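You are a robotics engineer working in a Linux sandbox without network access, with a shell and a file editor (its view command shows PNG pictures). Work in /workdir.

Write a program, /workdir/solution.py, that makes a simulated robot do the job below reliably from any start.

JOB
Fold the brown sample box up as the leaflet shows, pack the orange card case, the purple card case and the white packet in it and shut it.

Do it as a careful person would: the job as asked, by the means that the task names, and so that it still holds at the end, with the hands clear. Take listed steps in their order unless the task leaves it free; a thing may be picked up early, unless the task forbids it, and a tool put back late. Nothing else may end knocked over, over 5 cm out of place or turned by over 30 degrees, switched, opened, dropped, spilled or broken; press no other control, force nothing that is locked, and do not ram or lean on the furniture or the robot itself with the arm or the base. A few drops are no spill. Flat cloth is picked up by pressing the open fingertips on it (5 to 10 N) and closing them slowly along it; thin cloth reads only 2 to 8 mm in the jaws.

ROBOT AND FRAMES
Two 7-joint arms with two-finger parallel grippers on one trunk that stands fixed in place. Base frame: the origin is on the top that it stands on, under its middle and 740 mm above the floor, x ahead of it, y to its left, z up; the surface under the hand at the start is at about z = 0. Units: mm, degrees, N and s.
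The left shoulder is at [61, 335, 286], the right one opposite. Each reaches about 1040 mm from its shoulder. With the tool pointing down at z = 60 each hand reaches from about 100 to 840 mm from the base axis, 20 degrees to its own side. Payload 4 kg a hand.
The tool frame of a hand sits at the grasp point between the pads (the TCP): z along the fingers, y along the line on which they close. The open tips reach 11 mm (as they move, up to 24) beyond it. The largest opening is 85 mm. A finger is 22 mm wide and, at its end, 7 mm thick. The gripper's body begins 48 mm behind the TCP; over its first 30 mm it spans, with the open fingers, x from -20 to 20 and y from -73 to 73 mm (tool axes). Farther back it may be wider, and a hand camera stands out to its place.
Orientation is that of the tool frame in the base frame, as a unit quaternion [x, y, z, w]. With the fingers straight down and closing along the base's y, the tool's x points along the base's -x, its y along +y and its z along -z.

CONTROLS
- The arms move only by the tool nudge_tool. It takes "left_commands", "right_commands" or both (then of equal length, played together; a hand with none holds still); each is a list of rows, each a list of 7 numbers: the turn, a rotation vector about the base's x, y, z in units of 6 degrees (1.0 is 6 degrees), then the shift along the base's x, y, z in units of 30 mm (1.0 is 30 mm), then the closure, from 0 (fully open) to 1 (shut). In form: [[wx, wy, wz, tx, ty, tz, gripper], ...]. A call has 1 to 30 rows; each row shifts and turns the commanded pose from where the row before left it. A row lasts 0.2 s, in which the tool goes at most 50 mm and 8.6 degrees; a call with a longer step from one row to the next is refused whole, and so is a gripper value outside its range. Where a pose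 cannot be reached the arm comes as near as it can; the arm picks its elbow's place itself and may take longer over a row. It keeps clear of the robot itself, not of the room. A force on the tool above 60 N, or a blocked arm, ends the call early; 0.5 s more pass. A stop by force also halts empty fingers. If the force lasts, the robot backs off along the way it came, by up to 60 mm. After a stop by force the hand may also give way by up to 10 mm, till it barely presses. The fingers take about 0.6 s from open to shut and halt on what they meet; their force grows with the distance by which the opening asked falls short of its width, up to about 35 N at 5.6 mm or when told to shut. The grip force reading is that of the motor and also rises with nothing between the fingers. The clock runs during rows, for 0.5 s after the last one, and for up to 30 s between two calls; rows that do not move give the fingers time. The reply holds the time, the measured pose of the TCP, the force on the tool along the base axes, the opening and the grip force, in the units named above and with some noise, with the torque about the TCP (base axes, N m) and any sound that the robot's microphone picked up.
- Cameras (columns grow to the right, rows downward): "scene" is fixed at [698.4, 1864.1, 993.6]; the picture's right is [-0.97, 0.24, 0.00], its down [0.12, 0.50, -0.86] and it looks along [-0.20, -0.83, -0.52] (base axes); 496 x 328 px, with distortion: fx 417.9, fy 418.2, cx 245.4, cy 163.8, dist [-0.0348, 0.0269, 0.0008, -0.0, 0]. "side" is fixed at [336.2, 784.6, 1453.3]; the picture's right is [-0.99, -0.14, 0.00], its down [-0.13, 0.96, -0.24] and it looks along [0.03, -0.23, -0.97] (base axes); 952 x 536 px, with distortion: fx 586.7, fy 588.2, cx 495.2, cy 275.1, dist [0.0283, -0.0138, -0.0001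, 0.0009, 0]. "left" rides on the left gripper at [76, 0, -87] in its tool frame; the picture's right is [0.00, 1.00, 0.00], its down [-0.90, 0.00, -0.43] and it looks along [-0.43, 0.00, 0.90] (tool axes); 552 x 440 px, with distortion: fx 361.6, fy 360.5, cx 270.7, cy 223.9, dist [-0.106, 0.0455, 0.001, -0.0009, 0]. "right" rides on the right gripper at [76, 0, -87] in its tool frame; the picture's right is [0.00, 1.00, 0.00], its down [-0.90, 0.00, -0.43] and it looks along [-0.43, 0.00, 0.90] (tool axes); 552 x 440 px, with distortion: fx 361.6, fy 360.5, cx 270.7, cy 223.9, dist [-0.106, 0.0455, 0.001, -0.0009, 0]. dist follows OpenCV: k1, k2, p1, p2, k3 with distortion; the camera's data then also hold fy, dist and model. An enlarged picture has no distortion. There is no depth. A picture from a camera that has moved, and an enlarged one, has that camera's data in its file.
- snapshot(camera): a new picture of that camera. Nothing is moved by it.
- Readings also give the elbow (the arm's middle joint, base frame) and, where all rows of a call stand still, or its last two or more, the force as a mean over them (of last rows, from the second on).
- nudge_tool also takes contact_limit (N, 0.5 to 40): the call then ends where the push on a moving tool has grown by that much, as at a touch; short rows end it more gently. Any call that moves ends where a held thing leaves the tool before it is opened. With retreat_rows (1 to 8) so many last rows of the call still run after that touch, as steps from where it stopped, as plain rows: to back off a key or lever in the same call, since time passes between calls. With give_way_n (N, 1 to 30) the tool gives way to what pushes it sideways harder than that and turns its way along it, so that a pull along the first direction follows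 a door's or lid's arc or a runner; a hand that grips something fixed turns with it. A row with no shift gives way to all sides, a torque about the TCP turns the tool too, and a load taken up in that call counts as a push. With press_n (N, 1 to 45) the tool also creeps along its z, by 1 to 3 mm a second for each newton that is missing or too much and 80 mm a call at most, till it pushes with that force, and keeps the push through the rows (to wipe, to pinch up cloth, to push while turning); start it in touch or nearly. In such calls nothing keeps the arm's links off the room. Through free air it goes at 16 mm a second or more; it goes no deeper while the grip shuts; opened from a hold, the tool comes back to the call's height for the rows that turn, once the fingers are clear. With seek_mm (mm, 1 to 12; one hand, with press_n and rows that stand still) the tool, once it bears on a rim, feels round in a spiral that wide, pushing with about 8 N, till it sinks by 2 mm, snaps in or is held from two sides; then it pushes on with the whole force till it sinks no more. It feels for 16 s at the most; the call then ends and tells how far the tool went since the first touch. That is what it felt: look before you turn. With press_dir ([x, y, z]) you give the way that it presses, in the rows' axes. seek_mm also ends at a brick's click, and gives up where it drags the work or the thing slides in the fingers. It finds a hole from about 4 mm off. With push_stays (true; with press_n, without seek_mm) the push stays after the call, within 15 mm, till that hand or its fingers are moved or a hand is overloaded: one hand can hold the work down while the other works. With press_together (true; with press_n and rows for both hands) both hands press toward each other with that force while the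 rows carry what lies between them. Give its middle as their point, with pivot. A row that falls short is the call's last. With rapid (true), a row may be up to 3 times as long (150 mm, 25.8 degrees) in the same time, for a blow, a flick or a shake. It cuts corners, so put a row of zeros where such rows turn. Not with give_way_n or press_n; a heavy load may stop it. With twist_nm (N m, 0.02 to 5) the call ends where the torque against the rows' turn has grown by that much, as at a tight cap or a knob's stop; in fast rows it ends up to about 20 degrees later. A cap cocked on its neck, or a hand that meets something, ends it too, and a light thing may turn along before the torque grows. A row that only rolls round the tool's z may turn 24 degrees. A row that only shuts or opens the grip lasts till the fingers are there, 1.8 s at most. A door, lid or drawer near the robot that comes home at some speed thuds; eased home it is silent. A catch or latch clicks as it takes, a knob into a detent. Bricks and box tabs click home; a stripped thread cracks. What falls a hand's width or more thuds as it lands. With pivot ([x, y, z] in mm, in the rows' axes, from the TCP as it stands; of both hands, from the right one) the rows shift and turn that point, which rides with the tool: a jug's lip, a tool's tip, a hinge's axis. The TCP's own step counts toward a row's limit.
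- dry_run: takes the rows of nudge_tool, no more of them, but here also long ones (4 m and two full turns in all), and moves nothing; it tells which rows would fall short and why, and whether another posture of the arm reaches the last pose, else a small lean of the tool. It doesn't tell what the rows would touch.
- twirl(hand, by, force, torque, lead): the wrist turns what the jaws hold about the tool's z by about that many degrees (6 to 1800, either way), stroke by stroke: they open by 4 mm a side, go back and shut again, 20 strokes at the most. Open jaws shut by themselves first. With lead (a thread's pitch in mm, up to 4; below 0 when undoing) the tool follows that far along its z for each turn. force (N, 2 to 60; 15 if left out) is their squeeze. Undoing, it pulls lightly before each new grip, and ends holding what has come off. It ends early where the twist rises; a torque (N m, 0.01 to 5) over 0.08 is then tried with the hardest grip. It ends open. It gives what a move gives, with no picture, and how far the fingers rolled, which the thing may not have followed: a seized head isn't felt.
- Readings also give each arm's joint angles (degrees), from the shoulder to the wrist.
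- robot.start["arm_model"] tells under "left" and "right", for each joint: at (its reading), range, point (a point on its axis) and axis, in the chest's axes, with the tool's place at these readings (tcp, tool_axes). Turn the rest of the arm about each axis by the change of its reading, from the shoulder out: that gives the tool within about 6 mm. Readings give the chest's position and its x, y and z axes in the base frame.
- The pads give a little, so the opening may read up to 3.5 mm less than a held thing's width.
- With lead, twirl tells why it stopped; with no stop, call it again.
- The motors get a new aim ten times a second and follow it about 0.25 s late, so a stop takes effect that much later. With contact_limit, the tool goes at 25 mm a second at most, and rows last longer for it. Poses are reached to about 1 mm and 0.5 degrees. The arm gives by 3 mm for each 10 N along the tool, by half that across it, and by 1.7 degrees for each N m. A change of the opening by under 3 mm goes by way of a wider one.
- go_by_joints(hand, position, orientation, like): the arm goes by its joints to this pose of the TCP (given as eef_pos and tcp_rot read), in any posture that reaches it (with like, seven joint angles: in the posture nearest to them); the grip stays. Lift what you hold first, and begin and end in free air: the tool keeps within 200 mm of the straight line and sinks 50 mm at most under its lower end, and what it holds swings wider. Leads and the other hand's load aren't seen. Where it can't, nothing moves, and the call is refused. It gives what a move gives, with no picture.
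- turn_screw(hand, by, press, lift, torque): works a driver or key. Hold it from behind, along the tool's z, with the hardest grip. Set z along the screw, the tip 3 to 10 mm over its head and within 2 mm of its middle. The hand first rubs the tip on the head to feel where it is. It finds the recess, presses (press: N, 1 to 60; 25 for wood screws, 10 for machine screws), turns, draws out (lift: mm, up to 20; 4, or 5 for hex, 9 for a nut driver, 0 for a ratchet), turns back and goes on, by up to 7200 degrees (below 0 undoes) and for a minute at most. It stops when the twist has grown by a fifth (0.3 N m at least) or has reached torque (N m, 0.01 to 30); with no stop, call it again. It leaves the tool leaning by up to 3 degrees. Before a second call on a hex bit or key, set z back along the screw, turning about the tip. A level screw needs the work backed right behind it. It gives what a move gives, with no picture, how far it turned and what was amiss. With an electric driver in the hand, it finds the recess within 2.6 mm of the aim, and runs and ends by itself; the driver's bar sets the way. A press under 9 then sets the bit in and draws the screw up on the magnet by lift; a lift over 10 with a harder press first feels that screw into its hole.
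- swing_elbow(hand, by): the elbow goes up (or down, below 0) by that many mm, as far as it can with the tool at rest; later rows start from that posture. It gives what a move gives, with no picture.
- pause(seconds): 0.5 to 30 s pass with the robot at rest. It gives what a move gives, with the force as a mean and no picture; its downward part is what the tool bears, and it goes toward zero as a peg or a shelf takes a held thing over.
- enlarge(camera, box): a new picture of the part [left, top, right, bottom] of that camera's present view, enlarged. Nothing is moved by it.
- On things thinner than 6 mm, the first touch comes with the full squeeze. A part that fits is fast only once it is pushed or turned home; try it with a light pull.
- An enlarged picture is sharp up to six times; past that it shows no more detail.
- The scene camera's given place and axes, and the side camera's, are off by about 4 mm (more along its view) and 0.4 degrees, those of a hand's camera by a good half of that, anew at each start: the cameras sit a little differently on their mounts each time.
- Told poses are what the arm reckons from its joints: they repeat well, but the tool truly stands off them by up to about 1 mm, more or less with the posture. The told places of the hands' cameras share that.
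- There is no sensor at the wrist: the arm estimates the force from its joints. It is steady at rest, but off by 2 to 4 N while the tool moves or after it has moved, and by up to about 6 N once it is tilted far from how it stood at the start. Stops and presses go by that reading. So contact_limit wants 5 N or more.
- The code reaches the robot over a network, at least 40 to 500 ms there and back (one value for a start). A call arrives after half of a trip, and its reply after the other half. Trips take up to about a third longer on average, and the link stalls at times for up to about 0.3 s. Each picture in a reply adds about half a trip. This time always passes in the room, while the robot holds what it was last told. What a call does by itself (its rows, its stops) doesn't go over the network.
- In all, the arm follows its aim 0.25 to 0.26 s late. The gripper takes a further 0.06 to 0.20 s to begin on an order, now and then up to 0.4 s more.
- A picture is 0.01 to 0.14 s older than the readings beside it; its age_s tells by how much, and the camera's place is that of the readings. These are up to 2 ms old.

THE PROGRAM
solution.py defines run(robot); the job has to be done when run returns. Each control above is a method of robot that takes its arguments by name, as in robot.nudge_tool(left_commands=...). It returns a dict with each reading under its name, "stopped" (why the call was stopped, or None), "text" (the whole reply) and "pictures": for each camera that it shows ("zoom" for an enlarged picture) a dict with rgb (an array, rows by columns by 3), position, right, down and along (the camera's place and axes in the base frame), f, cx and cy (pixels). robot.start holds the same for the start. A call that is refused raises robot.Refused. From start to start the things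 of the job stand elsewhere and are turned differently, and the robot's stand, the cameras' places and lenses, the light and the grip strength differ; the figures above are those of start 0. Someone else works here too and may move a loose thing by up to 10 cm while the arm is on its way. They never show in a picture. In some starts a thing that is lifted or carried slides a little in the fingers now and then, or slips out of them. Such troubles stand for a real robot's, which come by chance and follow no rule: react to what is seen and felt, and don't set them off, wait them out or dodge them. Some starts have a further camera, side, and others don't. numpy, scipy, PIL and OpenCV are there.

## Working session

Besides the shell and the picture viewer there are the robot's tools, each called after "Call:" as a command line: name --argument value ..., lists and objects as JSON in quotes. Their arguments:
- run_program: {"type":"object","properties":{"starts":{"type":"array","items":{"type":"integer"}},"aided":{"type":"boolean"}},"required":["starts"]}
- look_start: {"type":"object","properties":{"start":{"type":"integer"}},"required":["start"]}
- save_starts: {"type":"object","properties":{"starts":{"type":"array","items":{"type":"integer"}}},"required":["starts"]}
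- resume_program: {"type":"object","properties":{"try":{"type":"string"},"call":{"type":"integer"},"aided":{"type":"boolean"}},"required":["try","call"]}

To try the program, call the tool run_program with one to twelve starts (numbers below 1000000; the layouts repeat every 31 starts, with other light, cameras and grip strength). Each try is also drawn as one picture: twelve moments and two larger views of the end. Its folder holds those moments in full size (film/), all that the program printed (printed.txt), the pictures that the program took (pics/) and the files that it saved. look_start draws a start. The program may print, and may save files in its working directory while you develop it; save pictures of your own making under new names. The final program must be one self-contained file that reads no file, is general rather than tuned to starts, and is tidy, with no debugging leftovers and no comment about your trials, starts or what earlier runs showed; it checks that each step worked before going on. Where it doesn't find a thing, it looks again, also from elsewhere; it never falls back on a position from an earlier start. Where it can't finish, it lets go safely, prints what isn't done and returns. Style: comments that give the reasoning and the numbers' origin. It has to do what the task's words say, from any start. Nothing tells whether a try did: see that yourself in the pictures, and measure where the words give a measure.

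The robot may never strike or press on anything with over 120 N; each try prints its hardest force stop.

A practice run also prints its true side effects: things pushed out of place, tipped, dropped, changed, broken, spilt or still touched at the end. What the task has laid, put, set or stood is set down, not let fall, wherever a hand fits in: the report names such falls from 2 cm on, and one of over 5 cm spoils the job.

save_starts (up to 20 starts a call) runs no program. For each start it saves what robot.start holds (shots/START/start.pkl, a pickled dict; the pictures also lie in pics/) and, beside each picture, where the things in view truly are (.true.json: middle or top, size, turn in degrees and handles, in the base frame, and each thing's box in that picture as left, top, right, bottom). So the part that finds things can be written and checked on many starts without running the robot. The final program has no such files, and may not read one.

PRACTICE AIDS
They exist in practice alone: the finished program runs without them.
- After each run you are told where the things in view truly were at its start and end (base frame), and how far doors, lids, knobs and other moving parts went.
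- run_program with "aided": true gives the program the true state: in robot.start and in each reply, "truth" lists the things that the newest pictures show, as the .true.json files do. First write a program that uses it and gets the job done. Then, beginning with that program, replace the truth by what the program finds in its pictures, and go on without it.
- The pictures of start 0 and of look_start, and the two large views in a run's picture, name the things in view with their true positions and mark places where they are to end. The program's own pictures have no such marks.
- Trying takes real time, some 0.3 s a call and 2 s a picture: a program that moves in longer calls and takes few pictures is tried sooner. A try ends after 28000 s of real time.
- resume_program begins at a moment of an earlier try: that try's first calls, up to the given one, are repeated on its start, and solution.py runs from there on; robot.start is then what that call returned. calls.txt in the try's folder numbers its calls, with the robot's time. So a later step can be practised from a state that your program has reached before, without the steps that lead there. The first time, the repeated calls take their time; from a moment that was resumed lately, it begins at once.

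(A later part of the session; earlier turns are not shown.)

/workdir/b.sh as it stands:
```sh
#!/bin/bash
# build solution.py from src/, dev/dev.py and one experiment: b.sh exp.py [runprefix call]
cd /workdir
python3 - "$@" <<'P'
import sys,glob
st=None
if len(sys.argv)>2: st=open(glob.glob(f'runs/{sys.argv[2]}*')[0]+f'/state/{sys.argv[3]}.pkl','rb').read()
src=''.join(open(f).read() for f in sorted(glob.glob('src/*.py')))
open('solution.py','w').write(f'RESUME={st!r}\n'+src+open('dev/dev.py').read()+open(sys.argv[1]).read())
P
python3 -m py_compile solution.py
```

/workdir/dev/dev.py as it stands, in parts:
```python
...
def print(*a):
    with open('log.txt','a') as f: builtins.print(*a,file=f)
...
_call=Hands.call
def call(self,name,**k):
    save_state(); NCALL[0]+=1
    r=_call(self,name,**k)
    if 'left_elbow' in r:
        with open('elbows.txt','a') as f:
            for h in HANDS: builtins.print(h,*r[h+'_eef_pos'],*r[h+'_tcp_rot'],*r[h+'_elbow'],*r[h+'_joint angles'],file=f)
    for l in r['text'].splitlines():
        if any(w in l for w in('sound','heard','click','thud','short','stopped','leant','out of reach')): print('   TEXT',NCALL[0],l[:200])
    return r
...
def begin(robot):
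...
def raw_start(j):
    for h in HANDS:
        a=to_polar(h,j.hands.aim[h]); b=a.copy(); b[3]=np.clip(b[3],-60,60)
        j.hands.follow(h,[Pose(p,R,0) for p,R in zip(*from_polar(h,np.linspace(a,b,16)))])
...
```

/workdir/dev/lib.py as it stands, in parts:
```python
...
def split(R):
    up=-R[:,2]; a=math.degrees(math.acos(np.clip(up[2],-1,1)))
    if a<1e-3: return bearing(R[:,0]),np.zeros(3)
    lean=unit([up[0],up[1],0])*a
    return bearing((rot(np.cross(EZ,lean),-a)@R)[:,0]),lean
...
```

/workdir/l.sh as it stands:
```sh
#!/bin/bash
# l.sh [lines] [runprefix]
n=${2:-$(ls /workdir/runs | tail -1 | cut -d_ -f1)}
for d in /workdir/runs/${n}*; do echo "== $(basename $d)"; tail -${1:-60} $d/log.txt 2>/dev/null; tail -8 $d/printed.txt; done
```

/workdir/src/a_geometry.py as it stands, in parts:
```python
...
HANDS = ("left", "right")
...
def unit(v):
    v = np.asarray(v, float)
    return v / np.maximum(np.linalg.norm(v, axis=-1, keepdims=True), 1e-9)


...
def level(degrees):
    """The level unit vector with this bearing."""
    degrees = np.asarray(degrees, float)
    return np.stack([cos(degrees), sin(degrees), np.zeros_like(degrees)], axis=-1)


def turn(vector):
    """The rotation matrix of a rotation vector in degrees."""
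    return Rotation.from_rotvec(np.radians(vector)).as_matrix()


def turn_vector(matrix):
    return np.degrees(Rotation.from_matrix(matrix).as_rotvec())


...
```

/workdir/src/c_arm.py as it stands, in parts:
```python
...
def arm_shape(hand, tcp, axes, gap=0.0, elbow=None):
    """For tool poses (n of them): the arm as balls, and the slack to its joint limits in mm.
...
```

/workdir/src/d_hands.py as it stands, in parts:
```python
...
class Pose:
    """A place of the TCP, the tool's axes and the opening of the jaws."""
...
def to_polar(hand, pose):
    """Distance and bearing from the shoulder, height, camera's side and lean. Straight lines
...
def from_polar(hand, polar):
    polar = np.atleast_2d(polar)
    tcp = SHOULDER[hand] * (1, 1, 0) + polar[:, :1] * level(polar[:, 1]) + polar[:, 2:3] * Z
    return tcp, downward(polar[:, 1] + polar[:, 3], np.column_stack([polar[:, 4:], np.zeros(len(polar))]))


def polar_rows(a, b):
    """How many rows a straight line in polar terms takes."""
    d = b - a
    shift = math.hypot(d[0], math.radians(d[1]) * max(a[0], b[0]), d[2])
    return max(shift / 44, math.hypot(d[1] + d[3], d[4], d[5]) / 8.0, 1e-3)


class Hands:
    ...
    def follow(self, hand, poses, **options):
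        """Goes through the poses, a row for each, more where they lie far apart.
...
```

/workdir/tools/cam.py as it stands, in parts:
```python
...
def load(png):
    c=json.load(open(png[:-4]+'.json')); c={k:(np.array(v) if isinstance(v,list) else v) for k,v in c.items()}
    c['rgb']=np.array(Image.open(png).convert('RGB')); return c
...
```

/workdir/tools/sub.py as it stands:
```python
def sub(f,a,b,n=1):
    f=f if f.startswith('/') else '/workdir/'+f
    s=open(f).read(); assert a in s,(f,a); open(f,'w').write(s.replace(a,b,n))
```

```bash
cd /workdir && ./l.sh 70 | cut -c1-260
```

```text
== 040_start26
   TEXT 201 left hand out of reach, approached as far as the arm can: row 1
left 1.1999999999999886 None [204.1, 102.0, 608.8] [58.8, 39.8, 7.4, 90.6, -5.8, 50.0, -91.4] [-0.2  0.5 -1.3] right_elbow: [292.0, -387.1, 632.1]
chest position: [-0.1, -0.1, 285.8]
chest axes: [[1.0, 0.0, 0.0], [0.0, 1.0, 0.0], [0.0, 0.0, 1.0]]
hardest press of base, trunk or arm so far: 54 N
stops so far: 1
   TEXT 202 right hand out of reach, approached as far as the arm can: row 1
right 1.599999999999966 None [275.0, -329.1, 647.8] [1.8, 30.9, -14.9, 110.7, 12.1, 40.1, -28.5] [ 0.2  0.4 -0.6] oached as far as the arm can: row 1
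chest position: [-0.1, -0.1, 285.8]
chest axes: [[1.0, 0.0, 0.0], [0.0, 1.0, 0.0], [0.0, 0.0, 1.0]]
hardest press of base, trunk or arm so far: 54 N
stops so far: 1
   plan 35 worker right cam -172 hold [55.0, 195.0, 3.0] roll 2 lean [0.0, 0.0]
[209] ready t=350 box [428.0, -90.0] y176.0 TILT7 IW=91 BW=3 LID=4 LS=89 LBE=80 RS=89 RFE=90 RBE=83 | l [54.6, 195.1, 2.8] f[1, -2, 27] | r [-173.5, 197.2, 74.7] f[0, 0, 1]
[210] 20 d[-0.8, 1.5] 0.2 TILT7 LW=12 | r [-164.2, 200.2, 7.3] f[-12, 5, 1]
[211] 24 aim [-153.2, 197.1, 18.3]  d[0.2, 1.6] 0.2 TILT7 LW=34 | r [-159.5, 199.4, 19.8] f[-9, 3, 2]
[212] 28 aim [-145.8, 197.0, 27.6]  d[0.2, 1.6] 0.2 TILT7 LW=55 | r [-150.2, 198.2, 29.4] f[-6, 2, 2]
[213] 32 aim [-130.8, 197.0, 31.5]  d[0.2, 1.6] 0.2 TILT7 LW=80 | r [-135.4, 197.8, 35.6] f[-6, 2, 7]
[214] 36 aim [-113.8, 197.0, 28.8]  d[0.2, 1.6] 0.2 TILT7 LW=114 | r [-116.6, 197.6, 30.2] f[-4, 2, 3]
[215] 40 aim [-101.9, 197.0, 18.0]  d[0.2, 1.6] 0.2 TILT7 LW=145 | r [-103.9, 197.2, 20.1] f[-1, 2, 6]
[216] 44 aim [-98.1, 197.0, 6.4]  d[0.2, 1.6] 0.2 TILT7 LW=169 | r [-98.5, 197.1, 8.5] f[-1, 0, 5]
[217] 48 aim [-119.1, 197.0, 30.2]  d[0.2, 1.6] 0.2 TILT7 LW=107 | r [-120.4, 196.9, 30.8] f[0, 2, 1]
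[218] 52 aim [-145.7, 197.0, 75.0]  d[0.2, 1.6] 0.2 TILT7 LW=88 | r [-146.7, 196.8, 75.0] f[1, 1, 0]
[219] end t=366 box [428.0, -91.0] y176.0 TILT7 IW=92 BW=3 LID=4 LS=89 LBE=80 LW=88 RS=89 RFE=90 RBE=83 | l [54.9, 195.4, 2.8] f[2, -1, 28] | r [-146.7, 196.8, 75.0] f[1, 1, 0]
   plan 27 worker left cam 95 hold [-55.0, 220.0, 11.0] roll 6 lean [23.0, 33.0]
   TEXT 222 the right upper arm leant on something, up to 170 N
   TEXT 222 stopped in row 6 (right hand): the arm was blocked (upper arm on something outside); the commanded pose is now the measured one
 line 1314, in run
    try: main(robot)
         ~~~~^^^^^^^
  File "solution.py", line 1339, in main
    k=STEPS[i][0](j.box.folds); trace(j,k,4,20); show(j,'end','side'); j.box=true_box(j,None,j.box).folded({'back wall':0,'lid':0})
                                ~~~~~^^^^^^^^^^
  File "solution.py", line 1289, in trace
    j.hold(OTHER[plan.worker],plan.hold,k.press); j.travel(plan.worker,way[0])
    ~~~~~~^^^^^^^^^^^^^^^^^^^^^^^^^^^^^^^^^^^^^^
  File "solution.py", line 973, in hold
    self.travel(hand, touch.lifted_to(HOVER), [touch])
    ~~~~~~~~~~~^^^^^^^^^^^^^^^^^^^^^^^^^^^^^^^^^^^^^^^
  File "solution.py", line 942, in travel
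    raise Trouble(f"the {hand} hand was stopped on its way: {stop}")
<run_path>.Trouble: the right hand was stopped on its way: stopped in row 6 (right hand): the arm was blocked (upper arm on something outside); the commanded pose is now the measured one
```

```bash
cd /workdir && python3 - <<'E'
import pickle,numpy as np
np.set_printoptions(suppress=True,precision=2,linewidth=150)
for n in (0,26):
    s=pickle.load(open(f'shots/{n}/start.pkl','rb'))
    m=s['arm_model']
    for h in ('left','right'):
        a=m[h]; print(n,h,{k:v for k,v in a.items() if k!='joints'})
        if n==0:
            for j in a['joints']: print('  ',j)
E
tail -3 runs/040*/elbows.txt; sed -n '221,223p' runs/040*/calls.txt
```

```text
0 left {'at': [5.59, 14.63, 31.32, 99.4, -8.06, 68.24, -151.91], 'range': [[-175.0, 175.0], [-126.0, 126.0], [-175.0, 175.0], [2.0, 145.0], [-175.0, 175.0], [-117.0, 117.0], [-175.0, 175.0]], 'point': [[60.0, 330.0, -128.3], [60.5, 335.3, 0.0], [114.0, 336.5, 203.6], [169.6, 325.6, 406.3], [343.2, 410.5, 328.2], [430.2, 456.5, 288.9], [430.2, 456.5, 121.4]], 'axis': [[0.0, 0.0, -1.0], [0.0974, 0.9952, 0.0], [0.2514, -0.0246, 0.9676], [-0.4174, 0.8992, 0.1313], [0.8205, 0.435, -0.3709], [-0.4681, 0.8837, 0.0011], [-0.0008, 0.0008, -1.0]], 'slides': [False, False, False, False, False, False, False], 'tcp': [430.1, 456.6, -20.6], 'tool_axes': [[-1.0, 0.0032, 0.0008], [0.0032, 1.0, 0.0008], [-0.0008, 0.0008, -1.0]]}
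right 560.3 -296.3 98.4 0.999 -0.037 0.001 -0.001 327.0 -357.1 610.1 -4.6 39.7 -13.3 91.8 11.0 49.6 -17.2
left 274.4 -43.3 148.3 0.867 -0.498 0.002 0.002 202.9 191.1 655.8 45.7 28.6 -20.2 103.0 12.3 50.3 -11.8
right 473.7 -307.3 95.8 0.946 0.075 0.216 -0.229 207.0 -589.0 583.1 -58.9 45.8 -52.8 128.4 2.1 6.5 27.4
221 370.5 s nudge_tool
222 373.4 s nudge_toolTraceback (most recent call last):
  File "<stdin>", line 9, in <module>
KeyError: 'joints'
```

```bash
cd /workdir && python3 - <<'E'
import sys; sys.path.insert(0,'tools')
from sub import sub
sub('dev/dev.py','''    r=_call(self,name,**k)
''','''    before={h:(self.reply[h+'_joint angles'],self.aim[h].tcp,self.aim[h].axes) for h in HANDS}
    r=_call(self,name,**k)
    if name=='nudge_tool':
        with open('rows.pkl','ab') as f: pickle.dump((k,before,{h:r[h+'_joint angles'] for h in HANDS},r['stopped']),f)
''')
E
cat > dev/e25.py <<'E'
def main(robot):
    j=begin(robot); H=j.hands; raw_start(j)
    g=np.random.default_rng(1); h='left'
    H.call('swing_elbow',hand=h,by=200)
    for i in range(26):
        a=to_polar(h,H.aim[h])
        while True:
            b=np.array([g.uniform(300,680),g.uniform(10,90),g.uniform(170,330),g.uniform(-120,120),*(g.choice([0,14,28,40])*level(g.uniform(0,360))[:2])])
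            P=np.linspace(a,b,math.ceil(polar_rows(a,b))+1)[1:]
            tcp,axes=from_polar(h,P); balls,slack=arm_shape(h,tcp,axes)
            if slack.min()>min(30,slack[0]-1): break
        r=H.follow(h,[Pose(p,R) for p,R in zip(tcp,axes)])
        if r: print(i,r)
        if i%3==2: H.call('swing_elbow',hand=h,by=200); H.aim[h]=H.aim[h]
E
./b.sh dev/e25.py
```

```text
(no output)
```

Call:
run_program --starts '[26]'

```text
start 26: the program ran to its end; ended at 113 s after 40 calls; force stops 0; side effects: none; picture: runs/041_start26/film.png
truly, at the start (base frame, mm): brown sample box middle [218.0, 77.0, 2.0], turned 172.0 degrees; orange card case middle [474.0, -4.0, 9.0], turned -36.0 degrees; brown sample box inside top [218.0, 75.0, 3.0], turned 172.0 degrees; purple card case middle [364.0, -264.0, 9.0], turned -152.0 degrees; white packet middle [483.0, -217.0, 10.0], turned -101.0 degrees; brown sample box left front ear middle [374.0, 152.0, 2.0], turned to -0.0 degrees (shut 90.0, open 0.0); brown sample box left side middle [361.0, 56.0, 2.0], turned to 0.0 degrees (shut 90.0, open 0.0); brown sample box left back ear middle [347.0, -36.0, 2.0], turned to 0.0 degrees (shut 90.0, open 0.0); brown sample box front wall middle [231.0, 170.0, 2.0], turned to -0.0 degrees (shut 90.0, open 0.0); brown sample box wall top middle [235.0, 196.0, 2.0], turned to -0.0 degrees (shut 90.0, open 0.0); brown sample box inner wall middle [239.0, 221.0, 2.0], turned to -0.0 degrees (shut 90.0, open 0.0); brown sample box left lid wing middle [324.0, -127.0, 2.0], turned to 0.0 degrees (shut 90.0, open 0.0); brown sample box back wall middle [204.0, -16.0, 2.0], turned to -0.0 degrees (shut 90.0, open 0.0); brown sample box lid flap middle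 [179.0, -188.0, 2.0], turned to 0.0 degrees (shut 90.0, open 0.0); brown sample box lid middle [191.0, -104.0, 2.0], turned to -0.0 degrees (shut 90.0, open 0.0); brown sample box right front ear middle [89.0, 194.0, 2.0], turned to -0.0 degrees (shut 90.0, open 0.0)
truly, at the end (base frame, mm): brown sample box middle [218.0, 77.0, 2.0], turned 172.0 degrees; orange card case middle [474.0, -4.0, 9.0], turned -36.0 degrees; brown sample box inside top [218.0, 75.0, 3.0], turned 172.0 degrees; purple card case middle [364.0, -264.0, 9.0], turned -152.0 degrees; white packet middle [483.0, -217.0, 10.0], turned -101.0 degrees; brown sample box left lid wing middle [324.0, -127.0, 2.0], turned to 0.0 degrees (shut 90.0, open 0.0); brown sample box left back ear middle [347.0, -36.0, 2.0], turned to 0.0 degrees (shut 90.0, open 0.0); brown sample box lid flap middle [179.0, -188.0, 2.0], turned to 0.0 degrees (shut 90.0, open 0.0)
truly, parts that move: brown sample box left front ear turns from 90 (shut) to 0 (open) degrees: -0 at the start, -0 to -0 on the way, -0 at the end; brown sample box left side turns from 90 (shut) to 0 (open) degrees: 0 at the start, 0 to 0 on the way, 0 at the end; brown sample box left back ear turns from 90 (shut) to 0 (open) degrees: 0 at the start, 0 to 0 on the way, 0 at the end; brown sample box front wall turns from 90 (shut) to 0 (open) degrees: -0 at the start, -0 to -0 on the way, -0 at the end; brown sample box wall top turns from 90 (shut) to 0 (open) degrees: -0 at the start, -0 to -0 on the way, -0 at the end; brown sample box inner wall turns from 90 (shut) to 0 (open) degrees: -0 at the start, -0 to -0 on the way, -0 at the end; brown sample box left lid wing turns from 90 (shut) to 0 (open) degrees: 0 at the start, 0 to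 0 on the way, 0 at the end; brown sample box back wall turns from 90 (shut) to 0 (open) degrees: -0 at the start, -0 to -0 on the way, -0 at the end
```

```bash
cd /workdir && ./l.sh 12 | cut -c1-200; cat > tmp/ik.py <<'E'
import sys,glob,pickle; sys.path.insert(0,'tools')
exec(open('tools/off.py').read())
np.set_printoptions(suppress=True,precision=1,linewidth=170)
S=pickle.load(open('shots/26/start.pkl','rb')); CH=np.array(S['chest position'])
def fk(h,q):
    m=S['arm_model'][h]; R=np.eye(3); t=np.zeros(3); P=[];A=[]
    for p,a,d in zip(np.array(m['point']),unit(m['axis']),np.array(q)-m['at']):
        P.append(R@p+t); A.append(R@a); r=turn(a*d); t=t+R@(p-r@p); R=R@r
    return np.array(P)+CH,np.array(A),R@m['tcp']+t+CH,R@np.array(m['tool_axes']).T
def step(h,q,tcp,axes,W=np.ones(7),it=3,lam=1e-4):
    for _ in range(it):
        P,A,p,R=fk(h,q); J=np.vstack([np.cross(A,p-P).T/1000,A.T])
        e=np.concatenate([(tcp-p)/1000,np.radians(turn_vector(axes@R.T))])
        q=q+np.degrees(W*(J.T@np.linalg.solve((J*W)@J.T+lam*np.eye(6),e)))
    return q
def load(f):
    L=[];f=open(f,'rb')
    while True:
        try:L.append(pickle.load(f))
        except EOFError: return L
def predict(h,k,before,**o):
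    q,tcp,axes=before[h]; q=np.array(q,float); Q=[]
    for row in k[h+'_commands']:
        for _ in range(2):
            tcp=tcp+15*np.array(row[3:6]); axes=turn(3*np.array(row[:3]))@axes; q=step(h,q,tcp,axes,**o)
        Q.append(q)
    return q,np.array(Q)
if __name__=='__main__':
  for k,before,after,stop in load(glob.glob('runs/041*/rows.pkl')[0]):
    for h in HANDS:
        if h+'_commands' in k:
            q,Q=predict(h,k,before); e=fk(h,q)[0][3]-fk(h,after[h])[0][3]
            print(h[0],len(Q),'min j6 %3.0f'%abs(Q[:,5]).min(),'max j7 %3.0f'%abs(Q[:,6]).max(),np.array(after[h]).round().astype(int),'err',(q-after[h]).round().astype(int),'elbow %.0f'%np.linalg.norm(e))
E
python3 tmp/ik.py
```

```text
== 041_start26
   TEXT 3 left hand out of reach, approached as far as the arm can: row 1
   TEXT 9 left hand out of reach, approached as far as the arm can: row 1
   TEXT 13 left hand out of reach, approached as far as the arm can: row 1
   TEXT 17 left hand out of reach, approached as far as the arm can: row 1
   TEXT 21 left hand out of reach, approached as far as the arm can: row 1
   TEXT 26 left hand out of reach, approached as far as the arm can: row 1
   TEXT 30 left hand out of reach, approached as far as the arm can: row 1
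   TEXT 34 left hand out of reach, approached as far as the arm can: row 1
   TEXT 38 left hand out of reach, approached as far as the arm can: row 1
   TEXT 40 left hand out of reach, approached as far as the arm can: row 5 (row 5: joint 1 at its end (1 is at the shoulder); short by 12.0 mm and 7.0 degrees)
25 out of reach
l 16 min j6  71 max j7 140 [ 13  19 -19  91   6  71  54] err [0 0 0 0 0 0 0] elbow 1
r 16 min j6  79 max j7 140 [-34  19 -52  90  16  78  44] err [0 0 0 0 0 1 0] elbow 3
l 30 min j6  67 max j7  58 [-40  33  44  89 -25  68 -58] err [1 0 1 0 0 0 1] elbow 3
l 6 min j6  68 max j7  79 [-54  39  56  88 -34  71 -79] err [ 0  0 -1  0  1  0  0] elbow 4
l 30 min j6  65 max j7  81 [-43  36   1  68   9  68  80] err [ 0  0  1 -1 -1  1  1] elbow 2
l 4 min j6  69 max j7 103 [-40  38  -5  62  16  72 102] err [0 0 0 0 0 0 0] elbow 1
l 8 min j6  73 max j7  96 [-34  27   3  73  -1  80  48] err [ 0  0  0 -1  0  1  1] elbow 2
l 13 min j6  72 max j7  42 [-22  29  20  90 -23  71 -37] err [0 0 0 0 0 0 0] elbow 0
l 13 min j6  75 max j7  38 [-72  38  40  57 -22 106 -38] err [ 0  0  1  0 -1  0  0] elbow 1
l 25 min j6  83 max j7 124 [-78  38 -10  57 -22  82 124] err [ 0  0 -1 -1  1  0  0] elbow 2
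l 18 min j6  84 max j7 117 [-56  22  22  88 -15  99  -4] err [ 0  0  0 -1  0  1  0] elbow 0
l 8 min j6  89 max j7  51 [-41  48  28  47 -21  90 -51] err [0 0 0 0 0 0 0] elbow 2
l 6 min j6  74 max j7  55 [-55  42  36  72 -24  74 -55] err [0 0 1 0 0 0 0] elbow 2
l 6 min j6  73 max j7  82 [-67  13  20  94  -7  87 -82] err [-2  0 -2 -1  0  1  0] elbow 4
l 4 min j6  81 max j7  78 [-59  10  12 102  -9  80 -69] err [-1  0 -1 -1  0  1  0] elbow 1
l 7 min j6  74 max j7  68 [-79  12  16 110 -44  74 -59] err [3 0 3 0 0 1 0] elbow 4
l 30 min j6  65 max j7 101 [-51  50 -19  40  13  91 101] err [ 0  0 -1  0  1  0  0] elbow 1
l 1 min j6  95 max j7 109 [-49  52 -19  35  15  94 109] err [ 0  0  0 -1  0  1  0] elbow 2
l 24 min j6  77 max j7 103 [-67  39  16  52  -6  77 -36] err [0 0 0 0 0 0 0] elbow 0
l 7 min j6  52 max j7  68 [-57  19  25 111 -10  52 -68] err [-1  0 -2  0  1  0  0] elbow 3
l 25 min j6  53 max j7  64 [-38  40 -22  62  22 106  60] err [0 0 1 0 0 0 0] elbow 2
l 16 min j6  56 max j7  54 [-56  22  -2 106 -16  55 -12] err [0 0 0 0 0 0 0] elbow 2
l 10 min j6  57 max j7  86 [-42  35  26  75  -5  64 -86] err [0 0 0 0 0 0 0] elbow 2
l 6 min j6  70 max j7 104 [ -58   40    8   76  -16   91 -105] err [ 0  0  0 -1  0  1  0] elbow 1
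l 13 min j6  59 max j7 100 [-28  19 -16 104   6  58 -69] err [-1  0 -1 -1  0  1  0] elbow 2
l 7 min j6  34 max j7  60 [-96   8 -52 114   0  33  14] err [ 29  -4  33   1 -12   1  11] elbow 31
l 6 min j6  35 max j7  29 [-83  14 -58 118  18  41  28] err [ 0  0  0 -1 -1  1  1] elbow 2
l 4 min j6  37 max j7  81 [-164   24 -102  125  -16   37   76] err [-1 -1  0  0 -1  1  2] elbow 8
l 10 min j6  36 max j7  73 [-171  -15  -99  134   42   26   -5] err [-23   9 -31   0  16  10 -16] elbow 69
l 3 min j6  29 max j7  22 [-168  -26 -114  130   30   31  -20] err [-1  2 -2  0  3  1 -3] elbow 15
l 13 min j6  32 max j7  20 [-175  -37  -87  120  -30   41   28] err [-59   7 -35 -34   4  37 -48] elbow 234
```

```bash
cd /workdir && cat > tmp/ik2.py <<'E'
import pickle,glob,numpy as np
d=glob.glob('runs/041*')[0]
L=[l.split() for l in open(d+'/elbows.txt') if l.startswith('left')]
C=open(d+'/calls.txt').read().splitlines()
C=[c for c in C if c.strip()[0].isdigit()]
for i in range(1,len(L)-5):
    try: n,aim,_=pickle.load(open(f'{d}/state/{i}.pkl','rb'))
    except: continue
    print(C[i-1],(np.array(L[i-1][1:4],float)-aim['left']['tcp']).round(1))
E
python3 tmp/ik2.py | awk '{printf "%s | ", $0; if (NR%3==0) print ""}'
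```

```text
1 4.4 s nudge_tool [0.3 0.2 0.3] | 2 9.8 s nudge_tool [ 0.3  0.5 -0.1] | 3 10.8 s swing_elbow [ 0.3  0.5 -0.1] | 
4 17.4 s nudge_tool [ 0.5  0.7 -1.6] | 5 19.2 s nudge_tool [ 0.8  0.6 -1.6] | 6 25.9 s nudge_tool [ 0.3  0.  -2.3] | 
7 28.1 s nudge_tool [-0.2  0.3 -1.2] | 8 30.3 s nudge_tool [-0.2 -0.6 -1.7] | 9 31.3 s swing_elbow [ 0.  -0.4 -1.3] | 
10 34.5 s nudge_tool [-0.5 -0.2 -1.4] | 11 38.5 s nudge_tool [ 1.6 -0.3 -1.3] | 12 44.9 s nudge_tool [ 0.2 -0.1 -2.3] | 
13 45.9 s swing_elbow [ 0.2 -0.1 -2.4] | 14 50.1 s nudge_tool [ 0.5  0.4 -2.7] | 15 52.4 s nudge_tool [ 0.2 -0.  -2.9] | 
16 54.3 s nudge_tool [-0.6  0.3 -2.9] | 17 56.1 s swing_elbow [-0.1  0.5 -2.5] | 18 57.9 s nudge_tool [ 0.2 -0.6 -1.8] | 
19 59.4 s nudge_tool [ 0.6 -0.5 -2.5] | 20 61.5 s nudge_tool [ 0.4  0.1 -2.1] | 21 62.4 s swing_elbow [ 0.2 -0.2 -2.5] | 
22 69.1 s nudge_tool [ 0.6 -0.3 -2.7] | 23 70.1 s nudge_tool [-0.2 -0.4 -2.1] | 24 75.7 s nudge_tool [-0.1 -0.2 -1.5] | 
25 77.9 s nudge_tool [ 0.  -0.6 -1.3] | 26 78.8 s swing_elbow [-0.1 -0.2 -1.5] | 27 84.5 s nudge_tool [ 0.3 -0.4 -2.3] | 
28 88.3 s nudge_tool [ 0.5  0.3 -3.1] | 29 91.0 s nudge_tool [ 0.2  0.  -2.6] | 30 92.4 s swing_elbow [ 0.1 -0.3 -3. ] | 
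31 94.2 s nudge_tool [ 0.6 -0.2 -2.5] | 32 97.5 s nudge_tool [-0.4 -0.5 -2.9] | 33 99.7 s nudge_tool [-0.3  0.  -2.3] | 
34 100.7 s swing_elbow [-0.4  0.3 -2.2] | 
```

```bash
cd /workdir && ls && wc -l src/* dev/dev.py && cat b.sh l.sh
```

```text
__pycache__
b.sh
dev
l.sh
pics
runs
shots
solution.py
src
start0
tmp
tools
   92 src/a_geometry.py
  123 src/b_box.py
   94 src/c_arm.py
  165 src/d_hands.py
   97 src/e_plan.py
  218 src/f_strokes.py
  128 src/f_tmove.py
  130 src/g_work.py
   73 src/h_view.py
   87 src/i_room.py
  110 dev/dev.py
 1317 total
#!/bin/bash
# build solution.py from src/, dev/dev.py and one experiment: b.sh exp.py [runprefix call]
cd /workdir
python3 - "$@" <<'P'
import sys,glob
st=None
if len(sys.argv)>2: st=open(glob.glob(f'runs/{sys.argv[2]}*')[0]+f'/state/{sys.argv[3]}.pkl','rb').read()
src=''.join(open(f).read() for f in sorted(glob.glob('src/*.py')))
open('solution.py','w').write(f'RESUME={st!r}\n'+src+open('dev/dev.py').read()+open(sys.argv[1]).read())
P
python3 -m py_compile solution.py
#!/bin/bash
# l.sh [lines] [runprefix]
n=${2:-$(ls /workdir/runs | tail -1 | cut -d_ -f1)}
for d in /workdir/runs/${n}*; do echo "== $(basename $d)"; tail -${1:-60} $d/log.txt 2>/dev/null; tail -8 $d/printed.txt; done
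```

```bash
cd /workdir && cat src/a_geometry.py src/b_box.py src/c_arm.py
```

```text
import functools
import math

import cv2
import numpy as np
from scipy.spatial.transform import Rotation

X, Y, Z = np.eye(3)
HANDS = ("left", "right")
OTHER = {"left": "right", "right": "left"}


class Trouble(Exception):
    """A step could not be done; the text says which."""


# ---------------------------------------------------------------- geometry

def unit(v):
    v = np.asarray(v, float)
    return v / np.maximum(np.linalg.norm(v, axis=-1, keepdims=True), 1e-9)


def dot(a, b):
    return np.sum(a * b, axis=-1)


def cos(degrees):
    return np.cos(np.radians(degrees))


def sin(degrees):
    return np.sin(np.radians(degrees))


def wrap(degrees):
    return (degrees + 180) % 360 - 180


def bearing(v):
    v = np.asarray(v, float)
    return np.degrees(np.arctan2(v[..., 1], v[..., 0]))


def level(degrees):
    """The level unit vector with this bearing."""
    degrees = np.asarray(degrees, float)
    return np.stack([cos(degrees), sin(degrees), np.zeros_like(degrees)], axis=-1)


def turn(vector):
    """The rotation matrix of a rotation vector in degrees."""
    return Rotation.from_rotvec(np.radians(vector)).as_matrix()


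def turn_vector(matrix):
    return np.degrees(Rotation.from_matrix(matrix).as_rotvec())


def downward(camera, lean=(0.0, 0.0, 0.0)):
    """Tool axes with the fingers down, the camera on the side with that bearing and
    the wrist leaning over by the level vector `lean` (degrees)."""
    x = level(camera)
    z = np.broadcast_to(-Z, x.shape)
    return turn(np.cross(Z, lean)) @ np.stack([x, np.cross(z, x), z], axis=-1)



def grid(xs, ys):
    """Points on the table's plane, x along the columns."""
    x, y = np.meshgrid(xs, ys)
    return np.stack([x, y, np.zeros_like(x)], axis=-1).astype(float)


def outside(points, solid):
    """How far points lie outside a convex solid, which is rows of outward normal and offset."""
    return np.max(points[..., :3] @ solid[:, :3].T - solid[:, 3], axis=-1)


class Frame:
    """The place and turn of a thing that lies level."""

    def __init__(self, x, y, yaw, z=0.0):
        self.origin = np.array([x, y, z], float)
        self.yaw = yaw
        self.axes = turn(yaw * Z)

    def point(self, local):
        return self.origin + np.asarray(local, float) @ self.axes.T

    def local(self, point):
        return (np.asarray(point, float) - self.origin) @ self.axes

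# ---------------------------------------------------------------- the box

# The box's own frame: origin on the table under the middle of the floor, x along its
# width, y toward the lid. All sizes are measured on pictures of the flat blank.
CARD = 3.0                       # thickness; the creases lie in its middle
HALF_X, HALF_Y = 121.5, 71.5     # floor, to its creases
WALL = 45.0                      # height of the walls
EAR_Y = 68.0                     # where the ears hinge on the sides
TOP, INNER = 7.0, 42.0           # wall top and inner wall, without the tabs
LID_X, LID = 117.0, 133.0        # half width and depth of the lid
FLAP = 37.0                      # lid flap and lid wings
FRONT_CREASE = -HALF_Y - WALL
LID_CREASE = HALF_Y + WALL
FLAP_CREASE = LID_CREASE + LID
SIDES = {"left": -1, "right": 1}
SLOTS = [[(s * 49, -66.8), (s * 85.6, -66.8), (s * 85.6, -62.3), (s * 49, -62.3)] for s in (-1, 1)]


def both_halves(half):
    return half + [(-x, y) for x, y in reversed(half)]


def make_panels():
    """name: (panel it hangs on, point of the crease, direction away from the crease, outline)"""
    panels = {
        "floor": (None, None, None, both_halves([(122.5, -71.5), (122.5, 71.5)])),
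        "front wall": ("floor", (0, -HALF_Y), -Y, both_halves([(122.5, -71.5), (122.5, -117)])),
        "wall top": ("front wall", (0, FRONT_CREASE), -Y, both_halves([(118.7, -116.5), (118.3, -123.5)])),
        "inner wall": ("wall top", (0, FRONT_CREASE - TOP), -Y, both_halves(
            [(118.3, -123.5), (116, -166), (84.6, -166), (82.7, -169), (52, -169), (49.6, -166)])),
        "back wall": ("floor", (0, HALF_Y), Y, both_halves([(122, 71.5), (122, 117.5)])),
        "lid": ("back wall", (0, LID_CREASE), Y, both_halves([(117.6, 116.5), (117.6, 250.5)])),
        "lid flap": ("lid", (0, FLAP_CREASE), Y, both_halves([(112, 249.5), (100.5, 286.7)])),
    }
    for side, s in SIDES.items():
        def mirrored(outline):
            return [(s * x, y) for x, y in outline]
        panels[side + " side"] = ("floor", (s * HALF_X, 0), s * X, mirrored(
            [(121.5, -68.8), (166.5, -68.8), (166.5, 68.8), (121.5, 68.8)]))
        panels[side + " front ear"] = (side + " side", (0, -EAR_Y), -Y, mirrored(
            [(124.8, -68), (164.7, -68), (164.7, -107), (155, -126.3), (124.8, -126.3)]))
        panels[side + " back ear"] = (side + " side", (0, EAR_Y), Y, mirrored(
            [(124.8, 68), (164.7, 68), (164.7, 101.2), (154.8, 121), (124.8, 121)]))
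        panels[side + " lid wing"] = ("lid", (s * LID_X, 0), s * X, mirrored(
            [(117, 123.6), (124.8, 125.1), (132.1, 130), (139.7, 138.4), (147.1, 150.3),
             (154.2, 164.3), (154.2, 229), (117, 243.5)]))
    return panels


PANELS = make_panels()


class Box(Frame):
    """Where the box lies and how far each crease is folded (degrees from flat)."""

    def __init__(self, x, y, yaw, folds=None):
        super().__init__(x, y, yaw)
        self.folds = {**dict.fromkeys(PANELS, 0.0), **(folds or {})}

    def at(self, x, y, yaw):
        return Box(x, y, yaw, self.folds)

    def folded(self, folds):
        return Box(*self.origin[:2], self.yaw, {**self.folds, **folds})

    def placing(self, name):
        """Rotation and shift that take a panel from the flat blank to its place."""
        parent, crease, away, _ = PANELS[name]
        if parent is None:
            return self.axes, self.origin
        axes, origin = self.placing(parent)
        fold = turn(self.folds[name] * np.cross(away, Z))
        hinge = np.array([*crease, CARD / 2])
        return axes @ fold, origin + axes @ (hinge - fold @ hinge)

    def on_panel(self, name, flat, depth=CARD / 2):
        """Where points of the flat blank now are; depth 0 is the box's outer face."""
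        axes, origin = self.placing(name)
        flat = np.asarray(flat, float)
        return origin + np.concatenate([flat, np.full((*flat.shape[:-1], 1), depth)], axis=-1) @ axes.T

    def outline(self, name, depth=CARD / 2):
        return self.on_panel(name, PANELS[name][3], depth)

    def cloud(self):
        """Points all over the card, to keep the hands off it."""
        return self.point(folded_points(tuple(self.folds.items())))


@functools.lru_cache(maxsize=500)
def folded_points(folds):
    box = Box(0, 0, 0, dict(folds))
    return np.vstack([box.on_panel(name, cover(panel[3])) for name, panel in PANELS.items()])


def cover(outline, spacing=24.0):
    """Points on the rim and the face of an outline, at most `spacing` apart."""
    corners = np.array(outline, float)
    rim = [a + (b - a) * t for a, b in zip(corners, np.roll(corners, -1, axis=0))
           for t in np.linspace(0, 1, math.ceil(np.linalg.norm(b - a) / spacing), endpoint=False)]
    low, high = corners.min(0), corners.max(0)
    xs, ys = (np.linspace(a, b, math.ceil((b - a) / spacing) + 1)[1:-1] for a, b in zip(low, high))
    face = [(x, y) for x in xs for y in ys if cv2.pointPolygonTest(corners.astype(np.float32), (x, y), False) > 0]
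    return np.array(rim + face)


# Width, length and height of what is packed.
SIZES = {"orange card case": (59, 99, 18), "purple card case": (59, 99, 18), "white packet": (44, 66, 20)}


class Item(Frame):
    """A thing to pack: origin under its middle, x along its width."""

    def __init__(self, name, x, y, yaw, z=0.0):
        super().__init__(x, y, yaw, z)
        self.name, self.size = name, np.array(SIZES[name], float)

    def balls(self):
        half = (self.size - self.size[2]) / 2
        spots = grid(np.linspace(-half[0], half[0], 3), np.linspace(-half[1], half[1], 5)).reshape(-1, 3)
        return as_balls(self.point(spots + self.size[2] / 2 * Z), 0.7 * self.size[2])


# ---------------------------------------------------------------- the arms and the room

# Link lengths and joint ranges follow robot.start["arm_model"].
SHOULDER = {"left": np.array([60.0, 330.0, 286.0]), "right": np.array([60.0, -330.0, 286.0])}
UPPER_ARM, FOREARM, WRIST = 420.8, 314.4, 309.5
FOLDED_REACH = 243.0             # shoulder to wrist with the elbow at its 145 degree limit
FULL_GAP = 85.0
TIP_X, TIP_Y = 11.0, 6.3         # half size of the two shut fingertips; one finger is TIP_Y thick

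# The hand and the mast as balls (x, y, z, radius), fitted to their pictures.
HAND_BALLS = np.array([
    (0, 0, -85, 42), (0, 0, -130, 44), (0, 42, -65, 24), (0, -42, -65, 24),
    (80, 0, -98, 28), (-50, 0, -115, 18), (50, 0, -168, 36),
    (0, 0, -175, 44), (0, 0, -220, 46), (0, 0, -265, 48), (0, 0, -WRIST, 54)], float)
MAST_BALLS = np.array([(0, 0, 30, 45), (35, 0, 75, 32), (-70, 0, 65, 36)]
                      + [(10 - 0.25 * z, 0, z, 26) for z in range(100, 1000, 45)], float)
FEET = [(60, 330, 50), (60, -330, 50), (15, 0, 55), (-60, 0, 45)]      # of the arms and the mast
FINGER_BALLS = 4                 # the first balls of an arm are its fingers


def tip_reach(gap):
    """How far the fingertips stand beyond the TCP: they swing on 57.5 mm links."""
    return math.sqrt(57.5 ** 2 - (gap / 2 - 5.7) ** 2) - 33.8


def tip_extent(axes, direction):
    """How far the shut fingertips' rim stands out from the tool's axis in a direction."""
    return TIP_X * np.abs(direction @ axes[:, 0]) + TIP_Y * np.abs(direction @ axes[:, 1])


def arm_shape(hand, tcp, axes, gap=0.0, elbow=None):
    """For tool poses (n of them): the arm as balls, and the slack to its joint limits in mm.
    The elbow is taken at its highest place unless it is given."""
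    tcp, axes = np.reshape(tcp, (-1, 3)), np.reshape(axes, (-1, 3, 3))
    shoulder, along = SHOULDER[hand], axes[:, :, 2]
    wrist = tcp - WRIST * along
    reach = np.linalg.norm(wrist - shoulder, axis=1)
    if elbow is None:
        out = unit(wrist - shoulder)
        ahead = np.clip((UPPER_ARM ** 2 - FOREARM ** 2 + reach ** 2) / (2 * reach), -UPPER_ARM, UPPER_ARM)
        elbow = (shoulder + ahead[:, None] * out
                 + np.sqrt(UPPER_ARM ** 2 - ahead ** 2)[:, None] * unit(Z - out * out[:, 2:]))
    forearm = unit(wrist - elbow)
    bend = np.degrees(np.arccos(np.clip(dot(forearm, along), -1, 1)))
    roll = np.degrees(np.arctan2(dot(forearm, axes[:, :, 1]), dot(forearm, axes[:, :, 0])))
    # The wrist bends by 117 degrees at most and is singular when straight. From about
    # 150 degrees of roll on, the arm swings its elbow aside to spare the last joint.
    slack = np.min([UPPER_ARM + FOREARM - reach, reach - FOLDED_REACH,
                    4 * (117 - bend), 4 * (bend - 15), 2 * (150 - np.abs(roll))], axis=0)

    reach_of_tip = tip_reach(gap)
    fingers = [(0, s * y, z, r) for s in (-1, 1)
               for y, z, r in ((gap / 2, reach_of_tip - 14, 11), (gap * 0.37 + 20, reach_of_tip - 52, 18))]
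    local = np.vstack([fingers, HAND_BALLS])
    links = [wrist + (elbow - wrist) * t for t in (0.2, 0.4, 0.6, 0.8)]
    links += [elbow + (shoulder - elbow) * t + 0 * wrist for t in (0, 0.17, 0.34, 0.5, 0.67, 0.84, 1)]
    links += [shoulder * (1, 1, t) + 0 * wrist for t in (0.7, 0.42, 0.14)]
    centres = np.concatenate([tcp[:, None] + local[:, :3] @ axes.transpose(0, 2, 1), np.stack(links, axis=1)], axis=1)
    radii = np.concatenate([local[:, 3], [46] * 4, [58] + [52] * 6, [50] * 3])
    return np.concatenate([centres, np.broadcast_to(radii[:, None], (len(tcp), len(radii), 1))], axis=2), slack


def gaps(balls, others):
    """For each of n sets of balls, the least gap to one set of other balls."""
    a, b = balls.astype(np.float32), others.reshape(-1, 4).astype(np.float32)
    square = dot(a[..., :3], a[..., :3])[..., None] + dot(b[:, :3], b[:, :3]) - 2 * a[..., :3] @ b[:, :3].T
    return (np.min(np.sqrt(np.maximum(square, 0)) - b[:, 3], axis=-1) - a[..., 3]).min(axis=-1)


def as_balls(points, radius=0.0):
    return np.column_stack([points, np.full(len(points), radius)])


class Room:
    """The table's outline, and the convex solids that must not be touched."""

    def __init__(self, table=None, solids=()):
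        self.table = table
        self.solids = list(solids)

    def gaps(self, balls):
        """For each of n arms, the least gap of its moving part to the room and the mast."""
        moving = balls[:, :-4]
        least = np.minimum(gaps(moving, MAST_BALLS), np.min(moving[:, FINGER_BALLS:, 2] - moving[:, FINGER_BALLS:, 3], axis=1) + 20)
        for solid in self.solids:
            least = np.minimum(least, np.min(outside(moving, solid) - moving[..., 3], axis=1))
        return least

    def floor_gaps(self, points):
        """How far points on the table are from what stands on it."""
        feet = [np.linalg.norm(points[..., :2] - foot[:2], axis=-1) - foot[2] for foot in FEET]
        return np.min(feet + [outside(points[..., :3] * (1, 1, 0), solid) for solid in self.solids], axis=0)
```

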